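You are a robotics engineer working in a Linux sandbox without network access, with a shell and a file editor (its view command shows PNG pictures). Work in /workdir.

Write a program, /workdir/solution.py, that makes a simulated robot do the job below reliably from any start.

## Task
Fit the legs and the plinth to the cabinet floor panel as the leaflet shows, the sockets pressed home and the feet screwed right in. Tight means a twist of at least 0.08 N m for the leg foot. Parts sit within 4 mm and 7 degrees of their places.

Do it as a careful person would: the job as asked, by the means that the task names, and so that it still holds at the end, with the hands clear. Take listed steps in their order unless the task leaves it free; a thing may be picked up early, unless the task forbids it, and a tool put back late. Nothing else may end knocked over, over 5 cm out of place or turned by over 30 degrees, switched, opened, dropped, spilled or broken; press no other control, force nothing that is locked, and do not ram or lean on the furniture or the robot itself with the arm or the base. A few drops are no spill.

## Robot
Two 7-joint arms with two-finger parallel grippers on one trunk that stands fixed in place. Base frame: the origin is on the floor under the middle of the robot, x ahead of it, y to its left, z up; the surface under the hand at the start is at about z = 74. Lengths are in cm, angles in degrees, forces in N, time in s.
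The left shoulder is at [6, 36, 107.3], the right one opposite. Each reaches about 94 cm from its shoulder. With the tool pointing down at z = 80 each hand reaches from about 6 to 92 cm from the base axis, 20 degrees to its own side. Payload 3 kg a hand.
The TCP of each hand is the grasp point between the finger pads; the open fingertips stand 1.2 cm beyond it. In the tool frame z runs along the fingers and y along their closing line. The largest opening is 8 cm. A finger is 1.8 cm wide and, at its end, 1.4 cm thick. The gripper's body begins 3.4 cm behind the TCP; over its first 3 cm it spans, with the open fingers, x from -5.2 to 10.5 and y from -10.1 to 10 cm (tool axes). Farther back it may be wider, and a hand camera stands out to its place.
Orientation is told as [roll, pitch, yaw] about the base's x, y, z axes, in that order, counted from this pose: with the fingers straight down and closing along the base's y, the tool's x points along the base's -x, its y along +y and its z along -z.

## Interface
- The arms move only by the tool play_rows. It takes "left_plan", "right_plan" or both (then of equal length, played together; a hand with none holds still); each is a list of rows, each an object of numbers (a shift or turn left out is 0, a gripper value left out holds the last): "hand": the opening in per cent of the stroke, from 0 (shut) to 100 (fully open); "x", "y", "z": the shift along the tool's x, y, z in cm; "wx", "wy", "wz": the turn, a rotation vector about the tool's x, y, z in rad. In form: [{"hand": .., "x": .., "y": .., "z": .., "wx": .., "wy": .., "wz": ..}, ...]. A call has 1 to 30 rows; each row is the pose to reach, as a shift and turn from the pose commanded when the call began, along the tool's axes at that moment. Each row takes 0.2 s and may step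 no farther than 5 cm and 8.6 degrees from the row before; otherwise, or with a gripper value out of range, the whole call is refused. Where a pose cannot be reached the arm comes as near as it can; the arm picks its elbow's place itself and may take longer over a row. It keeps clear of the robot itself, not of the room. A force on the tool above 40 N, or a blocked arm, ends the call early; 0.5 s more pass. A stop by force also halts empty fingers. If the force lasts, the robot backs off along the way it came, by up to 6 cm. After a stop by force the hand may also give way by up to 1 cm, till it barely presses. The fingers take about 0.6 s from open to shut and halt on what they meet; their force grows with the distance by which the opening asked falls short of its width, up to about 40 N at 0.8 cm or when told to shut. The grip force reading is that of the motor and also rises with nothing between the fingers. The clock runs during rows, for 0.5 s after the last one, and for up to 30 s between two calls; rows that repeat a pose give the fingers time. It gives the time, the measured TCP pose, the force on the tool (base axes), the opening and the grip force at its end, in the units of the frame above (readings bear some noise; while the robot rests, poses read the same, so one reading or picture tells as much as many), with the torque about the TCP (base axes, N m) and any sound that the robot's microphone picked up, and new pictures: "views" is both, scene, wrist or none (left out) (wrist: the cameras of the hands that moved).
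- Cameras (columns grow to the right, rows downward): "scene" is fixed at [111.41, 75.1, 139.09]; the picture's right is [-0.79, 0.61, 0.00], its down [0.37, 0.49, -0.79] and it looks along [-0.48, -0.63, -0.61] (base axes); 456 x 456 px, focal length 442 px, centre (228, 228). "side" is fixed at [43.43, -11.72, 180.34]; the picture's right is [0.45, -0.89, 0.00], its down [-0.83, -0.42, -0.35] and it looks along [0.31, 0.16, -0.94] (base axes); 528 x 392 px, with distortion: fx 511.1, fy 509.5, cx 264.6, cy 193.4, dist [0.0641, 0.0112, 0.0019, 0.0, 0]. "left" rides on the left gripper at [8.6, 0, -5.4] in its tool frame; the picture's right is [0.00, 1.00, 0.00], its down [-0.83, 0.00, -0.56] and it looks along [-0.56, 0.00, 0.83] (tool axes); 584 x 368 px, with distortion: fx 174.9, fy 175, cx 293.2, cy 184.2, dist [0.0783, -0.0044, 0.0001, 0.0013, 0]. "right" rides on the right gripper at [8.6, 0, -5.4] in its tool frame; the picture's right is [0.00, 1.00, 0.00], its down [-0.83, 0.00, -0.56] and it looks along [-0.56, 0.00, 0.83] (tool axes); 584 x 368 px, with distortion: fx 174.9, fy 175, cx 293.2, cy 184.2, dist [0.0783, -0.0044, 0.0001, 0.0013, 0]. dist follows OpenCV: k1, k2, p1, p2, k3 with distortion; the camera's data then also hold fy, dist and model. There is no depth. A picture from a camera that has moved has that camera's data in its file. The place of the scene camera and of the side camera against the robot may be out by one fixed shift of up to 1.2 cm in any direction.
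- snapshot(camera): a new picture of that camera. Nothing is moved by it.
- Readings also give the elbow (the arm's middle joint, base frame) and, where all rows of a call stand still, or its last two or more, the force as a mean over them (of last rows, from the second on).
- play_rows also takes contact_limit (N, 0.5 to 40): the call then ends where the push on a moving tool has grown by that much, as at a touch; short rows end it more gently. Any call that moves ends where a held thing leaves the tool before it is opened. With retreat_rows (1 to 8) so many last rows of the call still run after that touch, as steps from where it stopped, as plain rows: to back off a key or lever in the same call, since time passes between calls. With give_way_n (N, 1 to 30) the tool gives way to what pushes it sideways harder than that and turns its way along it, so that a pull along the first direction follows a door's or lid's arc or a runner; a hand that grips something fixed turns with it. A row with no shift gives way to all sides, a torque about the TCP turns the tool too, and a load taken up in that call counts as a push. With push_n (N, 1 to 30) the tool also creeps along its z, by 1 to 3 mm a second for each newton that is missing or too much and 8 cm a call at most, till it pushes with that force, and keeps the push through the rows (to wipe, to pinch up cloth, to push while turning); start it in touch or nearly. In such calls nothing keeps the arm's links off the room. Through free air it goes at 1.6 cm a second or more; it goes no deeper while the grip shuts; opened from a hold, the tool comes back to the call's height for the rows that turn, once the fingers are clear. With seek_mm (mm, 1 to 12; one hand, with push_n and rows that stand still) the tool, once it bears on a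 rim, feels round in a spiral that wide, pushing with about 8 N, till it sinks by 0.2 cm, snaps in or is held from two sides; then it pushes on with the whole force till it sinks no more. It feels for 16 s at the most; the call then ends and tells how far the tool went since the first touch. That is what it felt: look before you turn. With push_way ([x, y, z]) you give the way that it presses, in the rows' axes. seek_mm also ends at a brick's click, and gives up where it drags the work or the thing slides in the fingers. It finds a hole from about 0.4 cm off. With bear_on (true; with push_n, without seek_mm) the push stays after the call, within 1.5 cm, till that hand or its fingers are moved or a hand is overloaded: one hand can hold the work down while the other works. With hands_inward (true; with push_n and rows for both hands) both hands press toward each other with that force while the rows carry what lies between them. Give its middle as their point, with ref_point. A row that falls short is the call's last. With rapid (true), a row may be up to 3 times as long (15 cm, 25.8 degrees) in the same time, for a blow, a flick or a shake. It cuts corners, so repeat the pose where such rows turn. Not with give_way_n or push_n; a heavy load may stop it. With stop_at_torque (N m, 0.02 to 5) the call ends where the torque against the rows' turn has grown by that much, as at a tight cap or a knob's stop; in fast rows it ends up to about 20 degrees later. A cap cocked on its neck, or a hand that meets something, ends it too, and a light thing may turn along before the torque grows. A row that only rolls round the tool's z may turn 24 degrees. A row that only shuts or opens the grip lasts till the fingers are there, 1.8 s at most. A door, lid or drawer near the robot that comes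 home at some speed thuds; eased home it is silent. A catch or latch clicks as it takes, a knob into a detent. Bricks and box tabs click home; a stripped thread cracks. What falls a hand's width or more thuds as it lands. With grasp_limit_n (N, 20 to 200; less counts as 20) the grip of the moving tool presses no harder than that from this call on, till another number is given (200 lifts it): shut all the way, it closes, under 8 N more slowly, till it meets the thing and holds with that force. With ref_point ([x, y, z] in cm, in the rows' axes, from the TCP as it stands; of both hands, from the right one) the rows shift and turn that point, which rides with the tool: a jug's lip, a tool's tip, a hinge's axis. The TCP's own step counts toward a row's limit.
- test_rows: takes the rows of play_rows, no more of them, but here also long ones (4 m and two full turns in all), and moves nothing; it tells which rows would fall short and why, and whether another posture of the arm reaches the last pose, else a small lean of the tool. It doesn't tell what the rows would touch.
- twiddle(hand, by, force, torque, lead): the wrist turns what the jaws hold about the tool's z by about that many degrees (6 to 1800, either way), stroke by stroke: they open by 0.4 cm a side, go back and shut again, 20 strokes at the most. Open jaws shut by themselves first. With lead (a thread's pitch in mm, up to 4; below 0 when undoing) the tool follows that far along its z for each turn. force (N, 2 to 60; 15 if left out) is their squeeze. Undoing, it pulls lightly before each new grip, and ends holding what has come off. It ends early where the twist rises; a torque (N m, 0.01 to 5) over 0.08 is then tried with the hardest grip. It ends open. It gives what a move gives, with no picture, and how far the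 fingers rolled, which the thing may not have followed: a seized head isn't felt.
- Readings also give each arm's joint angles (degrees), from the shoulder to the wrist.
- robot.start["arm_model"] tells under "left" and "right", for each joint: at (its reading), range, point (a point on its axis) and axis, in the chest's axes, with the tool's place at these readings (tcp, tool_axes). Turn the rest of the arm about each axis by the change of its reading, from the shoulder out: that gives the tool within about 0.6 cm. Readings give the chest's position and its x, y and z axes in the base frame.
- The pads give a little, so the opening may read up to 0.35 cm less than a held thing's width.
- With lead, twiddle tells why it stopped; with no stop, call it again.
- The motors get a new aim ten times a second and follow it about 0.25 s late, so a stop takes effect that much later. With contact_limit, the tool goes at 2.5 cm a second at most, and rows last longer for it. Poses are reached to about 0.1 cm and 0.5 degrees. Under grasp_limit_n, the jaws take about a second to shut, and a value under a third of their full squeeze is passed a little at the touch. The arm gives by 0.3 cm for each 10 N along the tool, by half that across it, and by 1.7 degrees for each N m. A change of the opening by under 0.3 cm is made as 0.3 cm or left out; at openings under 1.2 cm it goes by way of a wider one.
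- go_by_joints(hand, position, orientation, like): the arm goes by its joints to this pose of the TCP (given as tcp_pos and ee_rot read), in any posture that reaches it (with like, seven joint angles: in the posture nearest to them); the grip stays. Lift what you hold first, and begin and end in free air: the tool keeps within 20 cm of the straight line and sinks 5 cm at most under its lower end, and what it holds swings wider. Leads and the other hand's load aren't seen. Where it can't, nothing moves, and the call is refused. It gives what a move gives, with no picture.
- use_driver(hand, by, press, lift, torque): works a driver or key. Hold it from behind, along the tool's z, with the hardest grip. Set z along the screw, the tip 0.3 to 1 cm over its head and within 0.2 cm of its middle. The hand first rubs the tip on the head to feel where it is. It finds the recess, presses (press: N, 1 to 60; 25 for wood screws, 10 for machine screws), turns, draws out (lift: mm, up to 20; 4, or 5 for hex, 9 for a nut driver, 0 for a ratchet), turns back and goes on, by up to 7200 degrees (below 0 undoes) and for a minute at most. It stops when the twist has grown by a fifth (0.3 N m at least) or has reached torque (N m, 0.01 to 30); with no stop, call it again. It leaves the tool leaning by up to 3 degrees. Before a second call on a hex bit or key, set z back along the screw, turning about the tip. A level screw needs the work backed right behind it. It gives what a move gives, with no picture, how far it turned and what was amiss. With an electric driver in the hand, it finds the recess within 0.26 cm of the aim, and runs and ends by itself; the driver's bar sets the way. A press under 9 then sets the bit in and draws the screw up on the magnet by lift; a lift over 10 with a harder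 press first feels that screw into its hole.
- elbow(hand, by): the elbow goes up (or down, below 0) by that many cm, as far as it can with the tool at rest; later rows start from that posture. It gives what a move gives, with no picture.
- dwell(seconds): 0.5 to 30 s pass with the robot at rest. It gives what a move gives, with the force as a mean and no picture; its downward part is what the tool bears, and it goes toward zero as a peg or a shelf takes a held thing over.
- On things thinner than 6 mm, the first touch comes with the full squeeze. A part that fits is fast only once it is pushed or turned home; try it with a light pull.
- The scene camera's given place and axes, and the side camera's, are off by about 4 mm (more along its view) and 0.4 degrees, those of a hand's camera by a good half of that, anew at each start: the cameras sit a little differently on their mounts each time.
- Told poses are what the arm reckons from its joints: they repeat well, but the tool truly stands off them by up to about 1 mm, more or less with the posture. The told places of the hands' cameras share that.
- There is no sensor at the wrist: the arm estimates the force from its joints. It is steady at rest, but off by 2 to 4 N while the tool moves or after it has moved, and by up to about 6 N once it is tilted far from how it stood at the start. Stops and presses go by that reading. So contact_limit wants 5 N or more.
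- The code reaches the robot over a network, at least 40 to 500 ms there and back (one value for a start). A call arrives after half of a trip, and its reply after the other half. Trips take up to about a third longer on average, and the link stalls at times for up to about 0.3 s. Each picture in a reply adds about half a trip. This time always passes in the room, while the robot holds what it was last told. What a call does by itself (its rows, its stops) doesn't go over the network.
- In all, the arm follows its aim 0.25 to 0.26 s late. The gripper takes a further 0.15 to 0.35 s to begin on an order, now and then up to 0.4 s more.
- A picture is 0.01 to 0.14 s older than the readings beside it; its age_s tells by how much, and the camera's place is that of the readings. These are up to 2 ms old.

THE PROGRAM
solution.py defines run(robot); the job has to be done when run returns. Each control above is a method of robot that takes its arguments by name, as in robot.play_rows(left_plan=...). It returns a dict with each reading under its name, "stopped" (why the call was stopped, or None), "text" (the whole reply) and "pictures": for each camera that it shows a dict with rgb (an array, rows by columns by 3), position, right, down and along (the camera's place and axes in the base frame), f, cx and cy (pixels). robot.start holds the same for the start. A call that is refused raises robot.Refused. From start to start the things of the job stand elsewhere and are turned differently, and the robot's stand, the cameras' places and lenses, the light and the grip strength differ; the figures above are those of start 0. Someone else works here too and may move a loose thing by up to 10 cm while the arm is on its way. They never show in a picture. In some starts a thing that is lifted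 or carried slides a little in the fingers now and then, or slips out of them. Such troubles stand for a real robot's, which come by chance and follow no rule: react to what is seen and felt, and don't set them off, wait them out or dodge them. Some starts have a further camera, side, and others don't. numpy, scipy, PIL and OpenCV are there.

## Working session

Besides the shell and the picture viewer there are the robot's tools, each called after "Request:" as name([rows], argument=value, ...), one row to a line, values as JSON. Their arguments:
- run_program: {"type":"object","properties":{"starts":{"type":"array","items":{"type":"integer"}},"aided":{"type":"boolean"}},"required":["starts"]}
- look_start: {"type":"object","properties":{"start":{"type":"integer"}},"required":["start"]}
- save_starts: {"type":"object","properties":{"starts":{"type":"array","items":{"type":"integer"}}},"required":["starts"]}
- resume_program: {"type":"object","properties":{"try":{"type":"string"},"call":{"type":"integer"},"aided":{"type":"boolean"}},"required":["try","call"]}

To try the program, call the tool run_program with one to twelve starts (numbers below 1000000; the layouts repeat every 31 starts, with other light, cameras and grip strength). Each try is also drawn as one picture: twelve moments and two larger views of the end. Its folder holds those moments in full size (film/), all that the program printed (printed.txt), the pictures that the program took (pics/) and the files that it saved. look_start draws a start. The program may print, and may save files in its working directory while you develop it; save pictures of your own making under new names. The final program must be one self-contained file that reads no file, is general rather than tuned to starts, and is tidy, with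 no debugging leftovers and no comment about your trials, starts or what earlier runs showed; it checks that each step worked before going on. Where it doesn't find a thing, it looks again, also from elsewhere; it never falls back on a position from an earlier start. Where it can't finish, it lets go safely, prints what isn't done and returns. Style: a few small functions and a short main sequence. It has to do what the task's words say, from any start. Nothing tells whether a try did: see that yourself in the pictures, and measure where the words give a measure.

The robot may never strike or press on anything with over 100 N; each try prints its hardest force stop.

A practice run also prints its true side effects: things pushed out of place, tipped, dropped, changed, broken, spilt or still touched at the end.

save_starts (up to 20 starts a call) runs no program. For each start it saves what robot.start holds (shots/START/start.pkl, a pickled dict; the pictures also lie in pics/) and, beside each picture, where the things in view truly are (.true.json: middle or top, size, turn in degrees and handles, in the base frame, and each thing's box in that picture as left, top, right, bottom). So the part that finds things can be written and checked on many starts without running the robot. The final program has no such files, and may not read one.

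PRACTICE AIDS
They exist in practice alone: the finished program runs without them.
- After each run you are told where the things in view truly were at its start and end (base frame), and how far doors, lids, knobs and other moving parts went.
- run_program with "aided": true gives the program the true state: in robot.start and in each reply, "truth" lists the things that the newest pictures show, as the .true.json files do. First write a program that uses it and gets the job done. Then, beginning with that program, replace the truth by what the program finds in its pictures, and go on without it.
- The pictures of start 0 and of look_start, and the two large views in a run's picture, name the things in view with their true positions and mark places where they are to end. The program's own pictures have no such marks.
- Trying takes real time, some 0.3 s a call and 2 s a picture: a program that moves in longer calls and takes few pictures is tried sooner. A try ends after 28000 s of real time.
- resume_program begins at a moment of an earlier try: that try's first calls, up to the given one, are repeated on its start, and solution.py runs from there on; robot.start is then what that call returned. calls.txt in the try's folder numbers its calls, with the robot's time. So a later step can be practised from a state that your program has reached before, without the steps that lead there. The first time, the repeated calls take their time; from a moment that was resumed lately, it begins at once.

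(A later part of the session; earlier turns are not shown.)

View /workdir/o.png

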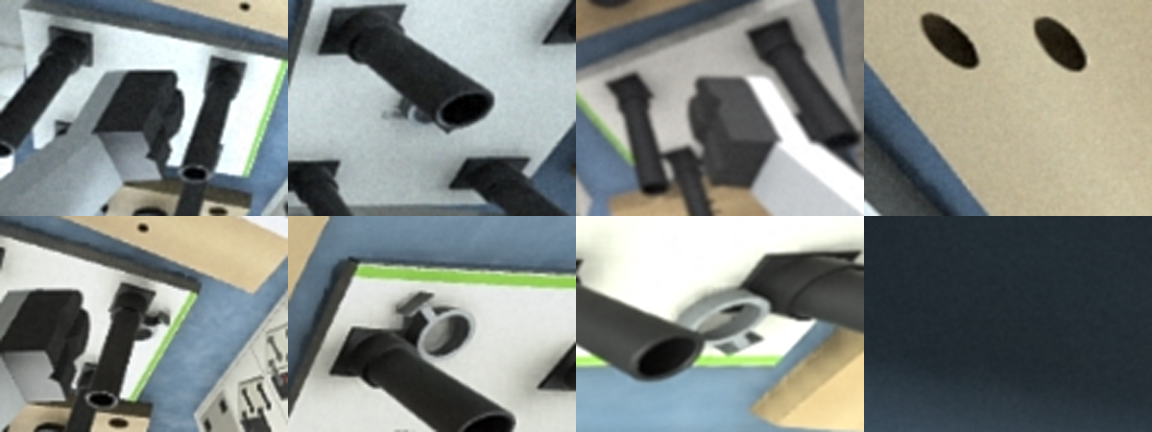

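```bash
cd /workdir; wc -l src/*.py; ls runs | tail -20
```

```text
  168 src/a_geometry.py
  378 src/b_vision.py
  153 src/c_arm.py
  273 src/d_bench.py
  151 src/e_plan.py
  341 src/f_steps.py
 1464 total
029_start339
029_start340
030_start17
030_start2
030_start337
030_start340
030_start5
030_start9
031_start374
031_start377
031_start381
031_start386
031_start389
031_start395
032_start372
032_start375
032_start378
032_start379
032_start383
032_start392
```

```bash
cd /workdir; cat src/a_geometry.py src/b_vision.py
```

```text
"""Fit four legs and a plinth to a cabinet floor panel, in the order of the leaflet.

Lengths are in cm, angles in degrees, forces in N. Poses are 4 x 4 matrices in the base frame.
"""
import contextlib
import functools
import itertools
from collections import namedtuple

import cv2
import numpy as np
from numpy.linalg import inv, norm
from scipy import ndimage
from scipy.spatial import ConvexHull
from scipy.spatial.transform import Rotation
from scipy.stats import siegelslopes

# ---------------------------------------------------------------- poses

UP = np.array([0.0, 0.0, 1.0])
FINGERS_DOWN = np.diag([-1.0, 1.0, -1.0, 1.0])


def frame(at=(0, 0, 0), yaw=0, pitch=0, roll=0):
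    pose = np.eye(4)
    pose[:3, :3] = Rotation.from_euler('ZXY', [yaw, roll, pitch], degrees=True).as_matrix()
    pose[:3, 3] = at
    return pose


def tool(at, yaw=0, tilt=0):
    """A tool pose; with a tilt the fingers point forward, away from the hand's camera."""
    return frame(at, yaw, -tilt) @ FINGERS_DOWN


def shifted(pose, by):
    return frame(by) @ pose


def raised(pose, by):
    return shifted(pose, by * UP)


def nudged(pose, step, about):
    """The pose after a small shift and turn (six numbers; the turn in rad, about a point)."""
    change = np.eye(4)
    change[:3, :3] = Rotation.from_rotvec(step[3:]).as_matrix()
    change[:3, 3] = step[:3] + about - change[:3, :3] @ about
    return change @ pose


def place(pose, points):
    return points @ pose[:3, :3].T + pose[:3, 3]


def heading(pose):
    return np.degrees(np.arctan2(pose[1, 0], pose[0, 0]))


def lean(pose):
    return np.degrees(np.arccos(np.clip(abs(pose[2, 2]), 0, 1)))


def angle_between(one, other):
    return np.degrees(np.arccos(np.clip(((one * other)[:3, :3].sum() - 1) / 2, -1, 1)))


def wrap(angle, period=360):
    return (angle + period / 2) % period - period / 2


def unit(vectors):
    return vectors / (norm(vectors, axis=-1, keepdims=True) + 1e-12)


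# ---------------------------------------------------------------- shapes

class Solid:
    """A convex piece of a shape, with points strung along its edges; a rim is only a line on a top face."""

    def __init__(self, corners, rim=False):
        self.corners, self.rim = np.array(corners, float), rim
        hull = ConvexHull(self.corners)
        self.planes = np.unique(hull.equations.round(6), axis=0)
        marks = []
        for face, k in np.ndindex(hull.neighbors.shape):
            one, other = hull.equations[[face, hull.neighbors[face, k]], :3]
            if face < hull.neighbors[face, k] and one @ other < 0.9999:
                a, b = self.corners[np.delete(hull.simplices[face], k)]
                count = max(int(norm(b - a) / (0.25 if rim else 0.35)), 1)
                marks += [(a + (b - a) * (i + 0.5) / count, b - a, one, other) for i in range(count)]
        self.points, self.ways, self.one, self.other = np.transpose(marks, (1, 0, 2))

    def outline(self, eye):
        """The edge points on the outline seen from eye, their outward normals, and whether they are a rim's."""
        sight = self.points - eye
        chosen = (sight * self.one).sum(1) * (sight * self.other).sum(1) < 0
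        chosen &= not self.rim or unit(sight.mean(0))[2] < -0.15
        normals = unit(np.cross(self.ways[chosen], sight[chosen]))
        outward = np.sign((normals * (self.one + self.other)[chosen]).sum(1))
        return self.points[chosen], normals * outward[:, None], np.full(len(normals), self.rim)

    def entry(self, eye, points):
        """Where the sight lines to the points enter the solid (1 at the point, inf if never)."""
        slope = (points - eye) @ self.planes[:, :3].T + 1e-12
        cross = -(self.planes[:, :3] @ eye + self.planes[:, 3]) / slope
        first = np.where(slope < 0, cross, 0).max(1)
        return np.where(first < np.where(slope > 0, cross, np.inf).min(1), first, np.inf)

    def depth(self, points):
        """Roughly how far inside the points lie; below zero outside."""
        return -(points @ self.planes[:, :3].T + self.planes[:, 3]).max(-1)


def box(xs, ys, zs, rim=False):
    return Solid(list(itertools.product(xs, ys, zs)), rim)


def rod(radii, zs, y=0, sides=24, rim=False):
    turns = np.arange(sides) * 2 * np.pi / sides
    return Solid([(r * np.cos(a), y + r * np.sin(a), z) for a in turns for r, z in np.broadcast(radii, zs)], rim)


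TABLE, PANEL_TOP, TRAY_TOP = 74.0, 75.8, 76.4
SAFE_LEVEL = 91.0  # no part stands higher
PANEL_HALF = (14.6, 13.2)
LEGS = [(7.5, 8.8), (7.5, -8.8), (-9.7, 8.8), (-9.7, -8.8)]  # the first two at the green edge
PEG = 1.6

# Each shape stands as it does when fitted, with its x toward the green edge.
SHAPES = {
    'socket': [box((-2.17, 2.17), (-2.77, 2.77), (0, 0.4)), rod(2.02, (0.4, 2.6)),
               rod(0.4, (-1.1, 0), y=PEG, sides=8), rod(0.4, (-1.1, 0), y=-PEG, sides=8),
               rod(1.5, (2.59, 2.6), sides=6, rim=True)],
    'tube': [rod(1.48, (0.05, 2.15), sides=6), rod((1.6, 1.6, 1.42), (2.15, 11.4, 11.6))],
    'clip': [rod(2.06, (0, 1.4)), box((1.9, 3.5), (-0.28, 0.28), (0, 1.4)), box((3.5, 3.75), (-1, 1), (0, 1.4)),
             rod(1.64, (1.39, 1.4), sides=32, rim=True), rod(2.06, (1.39, 1.4), rim=True),
             box((2.2, 3.4), (-0.28, 0.28), (1.39, 1.4), rim=True), box((3.5, 3.75), (-1, 1), (1.39, 1.4), rim=True)],
    'foot': [rod(1.0, (0, 2.2), sides=12), rod(2.62, (2.2, 3.5))],
    'plinth': [box((-0.8, 0.8), (-13.2, 13.2), (0, 14.5)),
               box((-1.7, -0.8), (7.3, 10.3), (1.85, 4.5)), box((-1.7, -0.8), (-10.3, -7.3), (1.85, 4.5))],
    'panel': [box((-PANEL_HALF[0], PANEL_HALF[0]), (-PANEL_HALF[1], PANEL_HALF[1]), (TABLE - PANEL_TOP, 0))],
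    'spigot': [rod(1.48, (0.05, 2.15), sides=6)],
    'finger': [Solid([(x, y, z) for x in (-1, 1) for z, thick in ((1.3, 1.5), (-3.4, 3)) for y in (0, thick)])],
    'holes': [rod(0.47, (-0.01, 0), y=y, sides=12) for y in (PEG, -PEG)],
}

# count: how many there are; grip: the least and most width between the jaws; tips: the fingertips' height on the
# part; period: the turn after which it fits again. Heights over the panel: entry, where it meets
# what takes it; release, where the hand lets go; home, where it ends. hover: how far over its
# entry it is held for a last look.
Kind = namedtuple('Kind', 'count grip tips tilts period hover entry release home')
KINDS = {
    'socket': Kind(4, (3.3, 4.4), 0.7, (0, 12, 25, 38), 180, 6, 1.1, 0, 0),
    'tube': Kind(4, (2.8, 3.5), 7.75, (0, 12, 24, 36), 60, 4.5, 2.6, 0.4, 0.4),
    'clip': Kind(2, (5.4, 6.1), 0.25, (0, 8), 360, 5, 12, 7.9, 2.6),
    'foot': Kind(4, (4.8, 5.6), 2.2, (0, 14, 28, 40, 52), 15, 4.5, 12, 11.45, 9.85),
    'plinth': Kind(1, (1.2, 1.9), 10.7, (0, 5), 360, 4, 4, 0, 0),
}


def over_panel(panel, points):
    return (abs(place(inv(panel), points)[..., :2]) < PANEL_HALF).all(-1)


def seat(kind, leg, height):
    """Where a part goes, in the panel's frame, at a height over the panel."""
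    return frame((LEGS[0][0] + 4.72, 0, height) if kind == 'plinth' else (*LEGS[leg], height))
# ---------------------------------------------------------------- seeing

class Camera:
    """What is learnt about a hand camera: how it sits on its mount, and its white."""

    def __init__(self):
        self.mount = np.eye(4)
        self.white = None


class View:
    """One picture of a hand camera, in balanced colours."""
    CLEAR_ROWS = 228  # the fingers stand below this row

    def __init__(self, picture, camera):
        self.camera = camera
        self.told = np.eye(4)
        self.told[:3] = np.transpose([picture[key] for key in ('right', 'down', 'along', 'position')])
        self.focus = np.array([picture['f'], picture.get('fy', picture['f'])])
        self.centre = np.array([picture['cx'], picture['cy']])
        self.lens = picture.get('dist', np.zeros(5))
        rgb = cv2.GaussianBlur(np.float32(picture['rgb']), (0, 0), 0.7)
        if camera.white is None:
            camera.white = white_of(rgb)
        self.rgb = rgb / camera.white / rgb.mean()
        self.light = self.rgb.mean(2)
        self.blue = self.rgb[..., 2] - self.rgb[..., 0]
        self.cues = np.dstack([self.light, 2 * abs(self.blue)])  # all round is lighter or more coloured than a part

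    @property
    def pose(self):
        return self.told @ self.camera.mount

    @property
    def eye(self):
        return self.pose[:3, 3]

    def project(self, points):
        x, y, z = np.moveaxis(place(inv(self.pose), points), -1, 0)
        x, y = np.clip([x, y] / np.maximum(z, 0.01), -2.2, 2.2)
        k1, k2, p1, p2, k3 = self.lens
        r = x * x + y * y
        bulge = 1 + r * (k1 + r * (k2 + r * k3)) + 2 * (p1 * y + p2 * x)
        return np.stack([x * bulge + p2 * r, y * bulge + p1 * r], -1) * self.focus + self.centre

    def sample(self, image, points, rows=CLEAR_ROWS):
        """The image's values at these points of the room; NaN where they are out of sight."""
        spots = np.float32(self.project(points)).reshape(-1, 2)
        sheet = np.resize(spots, (len(spots) // 256 + 1, 256, 2))
        values = cv2.remap(image[:rows], sheet, None, cv2.INTER_LINEAR, borderValue=(np.nan,) * 4)
        return values.reshape(-1, *image.shape[2:])[:len(spots)].reshape(points.shape[:-1] + image.shape[2:])

    def on_level(self, points, level):
        """Where the sight lines through the points meet a level."""
        sight = points - self.eye
        return self.eye + sight * (level - self.eye[2]) / np.minimum(sight[..., 2:], -1e-3)

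    def bare(self, points, panel):
        """Whether bare table, tray or panel shows at the points, so that nothing stands there."""
        blue, light = self.sample(self.blue, points), self.sample(self.light, points)
        on_panel = over_panel(panel, self.on_level(points, PANEL_TOP))
        return (blue > 0.13 * (light + 0.4)) | (-blue > 0.21 * (light + 0.3)) | (on_panel & (light > 0.95))


def white_of(rgb):
    """The colour cast of a picture, from its bright and nearly grey pixels."""
    pixels = rgb.reshape(-1, 3)
    pixels = pixels[pixels.max(1) < 245]
    pixels = pixels[pixels.min(1) > np.percentile(pixels.min(1), 75)]
    return np.float32(np.median(pixels / pixels.mean(1, keepdims=True), 0) / [1.02, 1.01, 0.97])


def edges(view, kind, pose, reach, others=(), rows=View.CLEAR_ROWS, ground=0):
    """Look for a shape's outline within reach (cm) of where the pose puts it.

    Gives, for each point of the outline in sight: the point, its outward normal, how far out
    the picture's edge lies, the size of a pixel there and the edge's strength.
    """
    eye = place(inv(pose), view.eye)
    points, normals, rims = map(np.concatenate, zip(*(solid.outline(eye) for solid in SHAPES[kind])))
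    points, normals = place(pose, points), normals @ pose[:3, :3].T
    free = points[:, 2] > ground - 0.25
    for other, at in ((kind, pose), *others):
        back = inv(at)
        beside = place(back, points + normals * (0.08 if at is pose else 0.25))
        for solid in SHAPES[other]:
            entry = solid.entry(place(back, view.eye), beside)
            clear = view.eye[2] + np.minimum(entry, 1e3) * (points[:, 2] - view.eye[2]) < ground
            free &= clear | rims & (at is pose or entry > 1)
    points, normals, rims = points[free], normals[free], rims[free]
    pixel = norm(points - view.eye, axis=1) / view.focus[0]
    span = np.maximum(reach, 1.5 * pixel)[:, None] * np.linspace(-1, 1, 15)
    line = points[:, None] + normals[:, None] * span[..., None]
    half = normals[:, None] * pixel[:, None, None] * 0.7
    outer, inner = view.sample(view.cues, np.array([line + half, line - half]), rows)
    rise = norm(np.where(rims[:, None, None] | (outer > inner), outer - inner, 0 * outer * inner), axis=-1)
    seen = ~np.isnan(rise).any(1)
    rise, span = rise[seen], span[seen]
    index = np.arange(len(rise))
    best = np.clip((rise * (1 - 0.3 * np.linspace(-1, 1, 15) ** 2)).argmax(1), 1, 13)
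    before, peak, after = (rise[index, best + k] for k in (-1, 0, 1))
    between = np.clip((after - before) / np.maximum(4 * peak - 2 * before - 2 * after, 1e-6), -1, 1)
    offsets = span[index, best] + between * span[:, -1] / 7
    return points[seen], normals[seen], offsets, pixel[seen], np.clip(peak / 0.1, 0, 1)


def slopes(points, normals, about):
    """How each outline point moves along its normal under a small shift and turn."""
    return np.hstack([normals, np.cross(points - about, normals)])


def trust(offsets, pixel, strength, reach):
    return strength / (1 + (offsets / np.maximum(reach / 3, pixel / 2)) ** 2) ** 2 / (2 * pixel) ** 2


def fit(measure, pose, freedom, pivot=None, reaches=(0.7, 0.7, 0.4, 0.4, 0.2, 0.2), fewest=25):
    """Move a pose till its outline lies on the pictures' edges.

    measure(pose, reach) lists edges; freedom tells how far the pose may be out along (cm) and
    about (degrees) the axes of the pivot. Gives the pose and the share of the outline that is met.
    """
    pivot = frame(pose[:3, 3]) if pivot is None else pivot
    spread = np.kron(np.eye(2), pivot[:3, :3]) * np.r_[freedom[:3], np.radians(freedom[3:])]
    moved = np.zeros(6)
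    for reach in reaches:
        points, normals, offsets, pixel, strength = map(np.concatenate, zip(*measure(pose, reach)))
        slope = slopes(points, normals, pivot[:3, 3]) @ spread
        weighted = slope.T * trust(offsets, pixel, strength, reach)
        step = np.linalg.solve(weighted @ slope + np.eye(6), weighted @ offsets - moved)
        moved += step
        pose = nudged(pose, spread @ step, pivot[:3, 3])
    met = strength * (abs(offsets - slope @ step) < 0.04 + 0.6 * pixel)
    return pose, met.sum() / max(len(met), fewest)


def calibrate(views, panel):
    """Find the panel's pose and how the cameras sit on their mounts from the panel's holes."""
    cameras = list({view.camera: None for view in views})
    for camera in cameras:
        camera.mount = np.eye(4)
    spread = np.r_[2, 2, 0.01, 0, 0, 0.1, np.tile([0.3, 0.3, 0.3, 0.007, 0.007, 0.007], len(cameras))]
    moved = np.zeros(len(spread))
    for reach in (1.4, 1.4, 1, 1, 0.7, 0.7, 0.5, 0.5, 0.3, 0.3, 0.2, 0.2):
        matrix, pull, met = np.eye(len(spread)), -moved, []
        for view, leg in itertools.product(views, LEGS):
            points, normals, offsets, pixel, strength = edges(view, 'holes', panel @ frame((*leg, 0)), reach)
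            slope = np.zeros((len(points), len(spread)))
            slope[:, :6] = slopes(points, normals, panel[:3, 3])
            first = 6 + 6 * cameras.index(view.camera)
            slope[:, first:first + 6] = -slopes(points, normals, view.eye) @ np.kron(np.eye(2), view.pose[:3, :3])
            weighted = (slope * spread).T * trust(offsets, pixel, strength, reach) * 4
            matrix, pull = matrix + weighted @ (slope * spread), pull + weighted @ offsets
            met += list(strength * (abs(offsets) < 0.04 + 0.6 * pixel))
        step = np.linalg.solve(matrix, pull)
        moved += step
        panel_step, *camera_steps = (spread * step).reshape(-1, 6)
        panel = nudged(panel, panel_step, panel[:3, 3])
        for camera, change in zip(cameras, camera_steps):
            camera.mount = camera.mount @ nudged(np.eye(4), change, np.zeros(3))
    return panel, sum(met) / max(len(met), 100)


class Grid:
    """Cells over the bench, at a list of levels."""
    LOW, HIGH = np.array([42.0, -55.0]), np.array([102.0, 70.0])

    def __init__(self, size, levels):
        self.size, self.levels = size, np.array(levels, float)
        xs, ys = (np.arange(low, high, size) for low, high in zip(self.LOW, self.HIGH))
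        self.points = np.stack(np.meshgrid(xs, ys, self.levels, indexing='ij'), -1)

    def cells(self, points):
        """The indices of the cells under the points."""
        steps = np.round((points[:, :2] - self.LOW) / self.size).astype(int)
        return tuple(np.clip(steps, 0, np.subtract(self.points.shape[:2], 1)).T)

    def mean(self, values, cells, marks):
        """For each cell (two indices) the mean of the values at the marks (dx, dy, z) around it."""
        steps = np.round(marks[:, :2] / self.size).astype(int)
        level = abs(marks[:, 2:] - self.levels).argmin(1)
        flat = (cells[:, :1] + steps[:, 0]) * values.shape[1] + cells[:, 1:] + steps[:, 1]
        return values.take(flat * values.shape[2] + level, mode='clip').mean(1)

    def heights(self, things, margin, ground=0):
        """A map of the highest of the things (kind and pose) within a margin of each cell."""
        heights = np.zeros(self.points.shape[:2], np.float32) + np.float32(ground)
        for corners in (place(pose, solid.corners) for kind, pose in things for solid in SHAPES[kind]):
            outline = cv2.convexHull(np.int32((corners[:, 1::-1] - self.LOW[::-1]) / self.size * 16))
            heights = np.maximum(heights, cv2.fillConvexPoly(0 * heights, outline, corners[:, 2].max(), shift=4))
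        size = 2 * round(margin / self.size) + 1
        return cv2.dilate(heights, cv2.getStructuringElement(cv2.MORPH_ELLIPSE, (size, size)))


def spot_panel(views):
    """Search the bench for a white board with a green far edge. Gives a rough pose and a score."""
    grid = Grid(0.4, [PANEL_TOP])
    white, green = np.zeros((2, *grid.points.shape[:3]))
    for view in views:
        red, mid, blue = np.moveaxis(view.rgb, 2, 0)
        plain = (view.rgb.min(2) > 1) & (abs(view.blue) < 0.15 * view.light)
        white = np.fmax(white, view.sample(np.float32(plain), grid.points))
        green = np.fmax(green, view.sample(np.clip((mid - np.maximum(red, blue)) * 8, 0, 1), grid.points))
    along = np.linspace(-0.9, 0.9, 12)

    def outline(margin):
        x, y = np.add(PANEL_HALF, margin)
        return [(-x, y * t, 0) for t in along] + [(x * t, side * y, 0) for t in along for side in (1, -1)]
    stripe = [(PANEL_HALF[0] - 0.4, PANEL_HALF[1] * t, 0) for t in along]
    cells = np.argwhere(ndimage.uniform_filter(white[..., 0], 51) > 0.5)
    best = (np.eye(4), 0)
    for yaw in range(-40, 41) if len(cells) else ():
        inner, outer, edge = (place(frame(yaw=yaw), np.array(m)) for m in (outline(-0.5), outline(0.7), stripe))
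        score = grid.mean(white, cells, inner) - grid.mean(white, cells, outer) + grid.mean(green, cells, edge)
        if score.max() / 2 > best[1]:
            best = frame(grid.points[(*cells[score.argmax()], 0)], yaw), score.max() / 2
    return best


def carve(views, panel, grid):
    """1 in the cells where something may stand, 0 where a picture sees past to bare ground."""
    filled = np.zeros(grid.points.shape[:3], np.float32)
    for row, points in zip(np.array_split(filled, 8), np.array_split(grid.points, 8)):
        points = points.reshape(-1, 3)
        left, sightings = np.arange(len(points)), np.zeros(len(points))
        for view in views:
            sightings[left] += ~np.isnan(view.sample(view.light, points[left]))
            left = left[~view.bare(points[left], panel)]
        row.flat[left] = np.where(sightings[left] > 1, 1, 0.5)
    return filled


def corners_of(kind, pose):
    return place(pose, np.vstack([solid.corners for solid in SHAPES[kind]]))


def points_of(kind):
    return np.vstack([solid.points for solid in SHAPES[kind]])


def middle(kind, pose):
    corners = corners_of(kind, np.eye(4))
    return place(pose, (corners.min(0) + corners.max(0)) / 2)


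def resting(kind, ground, pitch=0, spin=0):
    """The pose of a part that rests on the ground, turned over so far, its middle over the origin."""
    pose = frame(pitch=pitch) @ frame(yaw=spin)
    return shifted(pose, [*-middle(kind, pose)[:2], ground - corners_of(kind, pose)[:, 2].min()])


def ground_under(kind, pose):
    """The level that hides what is below it of a part: pegs, spigots and studs stand in holes."""
    return min(pose[2, 3] + 2.1 * (kind in ('tube', 'foot')), TRAY_TOP) if pose[2, 2] > 0.99 else TABLE


# The ways a loose part can lie: its kind, its pose at heading 0, the headings that look different,
# and how far it may be off that pose.
FIXED, LEVEL = (0.1, 0.1, 0.3, 0.1, 0.1, 2), (1, 1, 0.03, 0.3, 0.3, 15)
UPRIGHT, ANYHOW = (1, 1, 1, 0.3, 0.3, 20), (1, 1, 1, 20, 20, 20)
LAID_OUT = [
    ('socket', frame(TRAY_TOP * UP), range(0, 180, 15), LEVEL),
    ('tube', frame((TRAY_TOP - 2.02) * UP), [0], LEVEL),
    ('foot', frame((TRAY_TOP - 2.02) * UP), [0], LEVEL),
    ('foot', resting('foot', TABLE, 55), range(0, 360, 20), LEVEL),
    ('clip', resting('clip', TRAY_TOP), range(0, 360, 15), LEVEL),
    ('plinth', frame(TRAY_TOP * UP), range(0, 180, 3), LEVEL),
]
FALLEN = [(kind, resting(kind, ground, pitch, spin), range(0, 360, step), ANYHOW if pitch else UPRIGHT)
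          for kind, pitches, spins, step in (('socket', (5, 30, 55, 85, 115, 150, 175), (0, 45, 90, 135), 30),
                                             ('tube', (0, 20, 70, 90, 110), [0], 10),
                                             ('foot', (0, 30, 55, 90, 125, 150, 180), [0], 30),
                                             ('clip', (0, 30), (0, 90, 180, 270), 20))
          for ground, pitch, spin in itertools.product((TABLE, 75.4, TRAY_TOP), pitches, spins)]
LEVELS = [74.7, 75.3, 76.0, 76.7, 77.5, 78.5, 79.3, 80.2, 82.5, 85.2, 89]


def stencil(kind, pose):
    """Points inside a part that lies so, and points of the free space round it."""
    span, gap = (17, 2.2) if kind == 'plinth' else (7.5, 0.5)
    flat = np.arange(-span, span, 0.3)
    points = np.stack(np.meshgrid(flat, flat, LEVELS, indexing='ij'), -1)
    own = place(inv(pose), points)
    inside = np.max([solid.depth(own) for solid in SHAPES[kind]], 0) > 0.05
    inside &= points[..., 2] > (78 if kind == 'plinth' else ground_under(kind, pose))  # a plinth mirrors the tray
    shaded = np.maximum.accumulate(inside[..., ::-1], 2)[..., ::-1]
    away = ndimage.distance_transform_edt(~shaded, (0.3, 0.3, 9))
    if kind == 'clip':
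        inside &= norm(own[..., :2], axis=-1) > 1.6
    round_it = (away > gap) & (away < gap + 0.6) & inside.any((0, 1))
    return [marks[np.linspace(0, len(marks) - 1, 101).astype(int)] for marks in (points[inside], points[round_it])]


def guesses(filled, grid, stances, known):
    """Score, kind, pose and freedom where the filled cells look like a part, the best few of each stance."""
    low = filled[..., 3:7].mean(2)
    unseen = ndimage.maximum_filter(ndimage.uniform_filter(low, 25) > 0.85, 17)
    lumps = ndimage.uniform_filter(np.max([low, filled[..., 7], filled[..., :2].mean(2) / 2], 0), 11) > 0.1
    cells = np.argwhere(lumps & ~unseen & (grid.heights(known, 0.9) == 0))
    for kind, stance, yaws, freedom in stances if len(cells) else ():
        inner, outer = stencil(kind, stance)
        scores = np.array([2 * grid.mean(filled, cells, place(frame(yaw=yaw), inner)) - 1
                           - grid.mean(filled, cells, place(frame(yaw=yaw), outer)) for yaw in yaws])
        for _ in range(7):
            turn, cell = np.unravel_index(scores.argmax(), scores.shape)
            if scores[turn, cell] < 0.2:
                break
            spot = frame([*grid.points[(*cells[cell], 0)][:2], 0], yaws[turn])
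            yield scores[turn, cell], kind, spot @ stance, freedom
            scores[:, norm(cells - cells[cell], axis=1) * grid.size < 3] = 0


def fit_part(views, kind, pose, others, freedom):
    """Refine a part's pose in the nearest pictures that show it. Gives the pose and its quality."""
    centre = middle(kind, pose)
    views = sorted(views, key=lambda view: (np.isnan(view.sample(view.light, centre)), norm(view.eye - centre)))[:6]

    def measure(at, reach):
        return [edges(view, kind, at, reach, others, ground=ground_under(kind, at)) for view in views]
    if kind == 'plinth':
        pose = fit(measure, pose, freedom, reaches=(1.5, 1.5, 1, 1))[0]
        pose = max((pose, pose @ frame(yaw=180)), key=lambda at: channel_shine(views, at))
    return fit(measure, pose, freedom, frame(centre))


def channel_shine(views, plinth):
    """How much brighter the plinth is where its metal channels should be than above them."""
    lips = np.array([(-1.7, side * y, z) for side in (1, -1) for y in (7.8, 9.8) for z in (2.7, 3.7)])
    shine = [view.sample(view.light, place(plinth, lips)) - view.sample(view.light, place(plinth, lips + (0.9, 0, 3.5)))
             for view in views if place(inv(plinth), view.eye)[0] < -6]
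    return np.nansum(shine) / (np.isfinite(shine).sum() + 1)


def plinth_top(view):
    """Two points on the middle line of a held plinth's top face, ranged by how wide that looks."""
    rights, downs = np.arange(0.05, 0.7, 0.002), np.linspace(-0.28, 0.22, 40)
    rays = np.stack(np.broadcast_arrays(rights, downs[:, None], 1), -1)
    widths = 0
    for side in (1, -1):
        cues = view.sample(view.cues, place(view.pose, rays * (side, 1, 1)), rows=330)
        rise = norm(ndimage.gaussian_filter1d(cues, 2, axis=1, order=1), axis=-1)
        peaks = (rise > 0.005 + 4 * np.median(rise[:, :30])) & (rise > np.roll(rise, -1, 1))
        widths += np.polyval(siegelslopes(rights[peaks.argmax(1)], downs), downs[[0, -1]])
    return place(view.pose, np.c_[(0, 0), downs[[0, -1]], (1, 1)] * 1.6 / widths[:, None])


def best_fit(views, kind, pose, others, freedom):
    """Fit a part and, while the fit is not good, try again with it turned or shifted."""
    yaws = {'socket': (13, -13, 26, -26, 60, -60), 'clip': range(15, 360, 15), 'plinth': ()}.get(kind, (13, -13))
    steps = [(0, 1.5, 0), (0, -1.5, 0)] if kind == 'plinth' else np.kron(np.eye(3)[:2], [[0.4], [-0.4]])
    best = fit_part(views, kind, pose, others, freedom)
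    for changes in ([frame(yaw=yaw) for yaw in yaws], [frame(step) for step in steps]):
        for start in [best[0] @ change for change in changes]:
            if 0.2 < best[1] < 0.85:
                other = fit_part(views, kind, start, others, freedom)
                best = other if other[1] > best[1] + 0.02 else best
    return best


def find_parts(views, panel, stances, known, least=0.5):
    """Find the parts, as kind and pose, that are lacking among the known ones."""
    grid = Grid(0.3, LEVELS)
    filled, found = carve(views, panel, grid), []

    def lacking(kind):
        return sum(other[0] == kind for other in known + found) < KINDS[kind].count

    def apart(kind, pose):
        return all(norm((middle(kind, pose) - middle(*other[:2]))[:2]) > 3 for other in known + found)
    for refine in (fit_part, best_fit):
        others = [thing[:2] for thing in known + found]
        likely = guesses(filled, grid, [stance for stance in stances if lacking(stance[0])], others)
        tried = [(score, kind, *refine(views, kind, pose, others, freedom), freedom)
                 for score, kind, pose, freedom in sorted(likely, key=lambda guess: -guess[0])[:40]]
        for _, kind, pose, quality, freedom in sorted(tried, key=lambda guess: -guess[3] - guess[0] / 2):
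            if quality > least and lacking(kind) and apart(kind, pose):
                found.append((kind, pose, freedom))
    return [(kind, best_fit(views, kind, pose, known + [other[:2] for other in found if other[1] is not pose], freedom)[0])
            for kind, pose, freedom in found]
```

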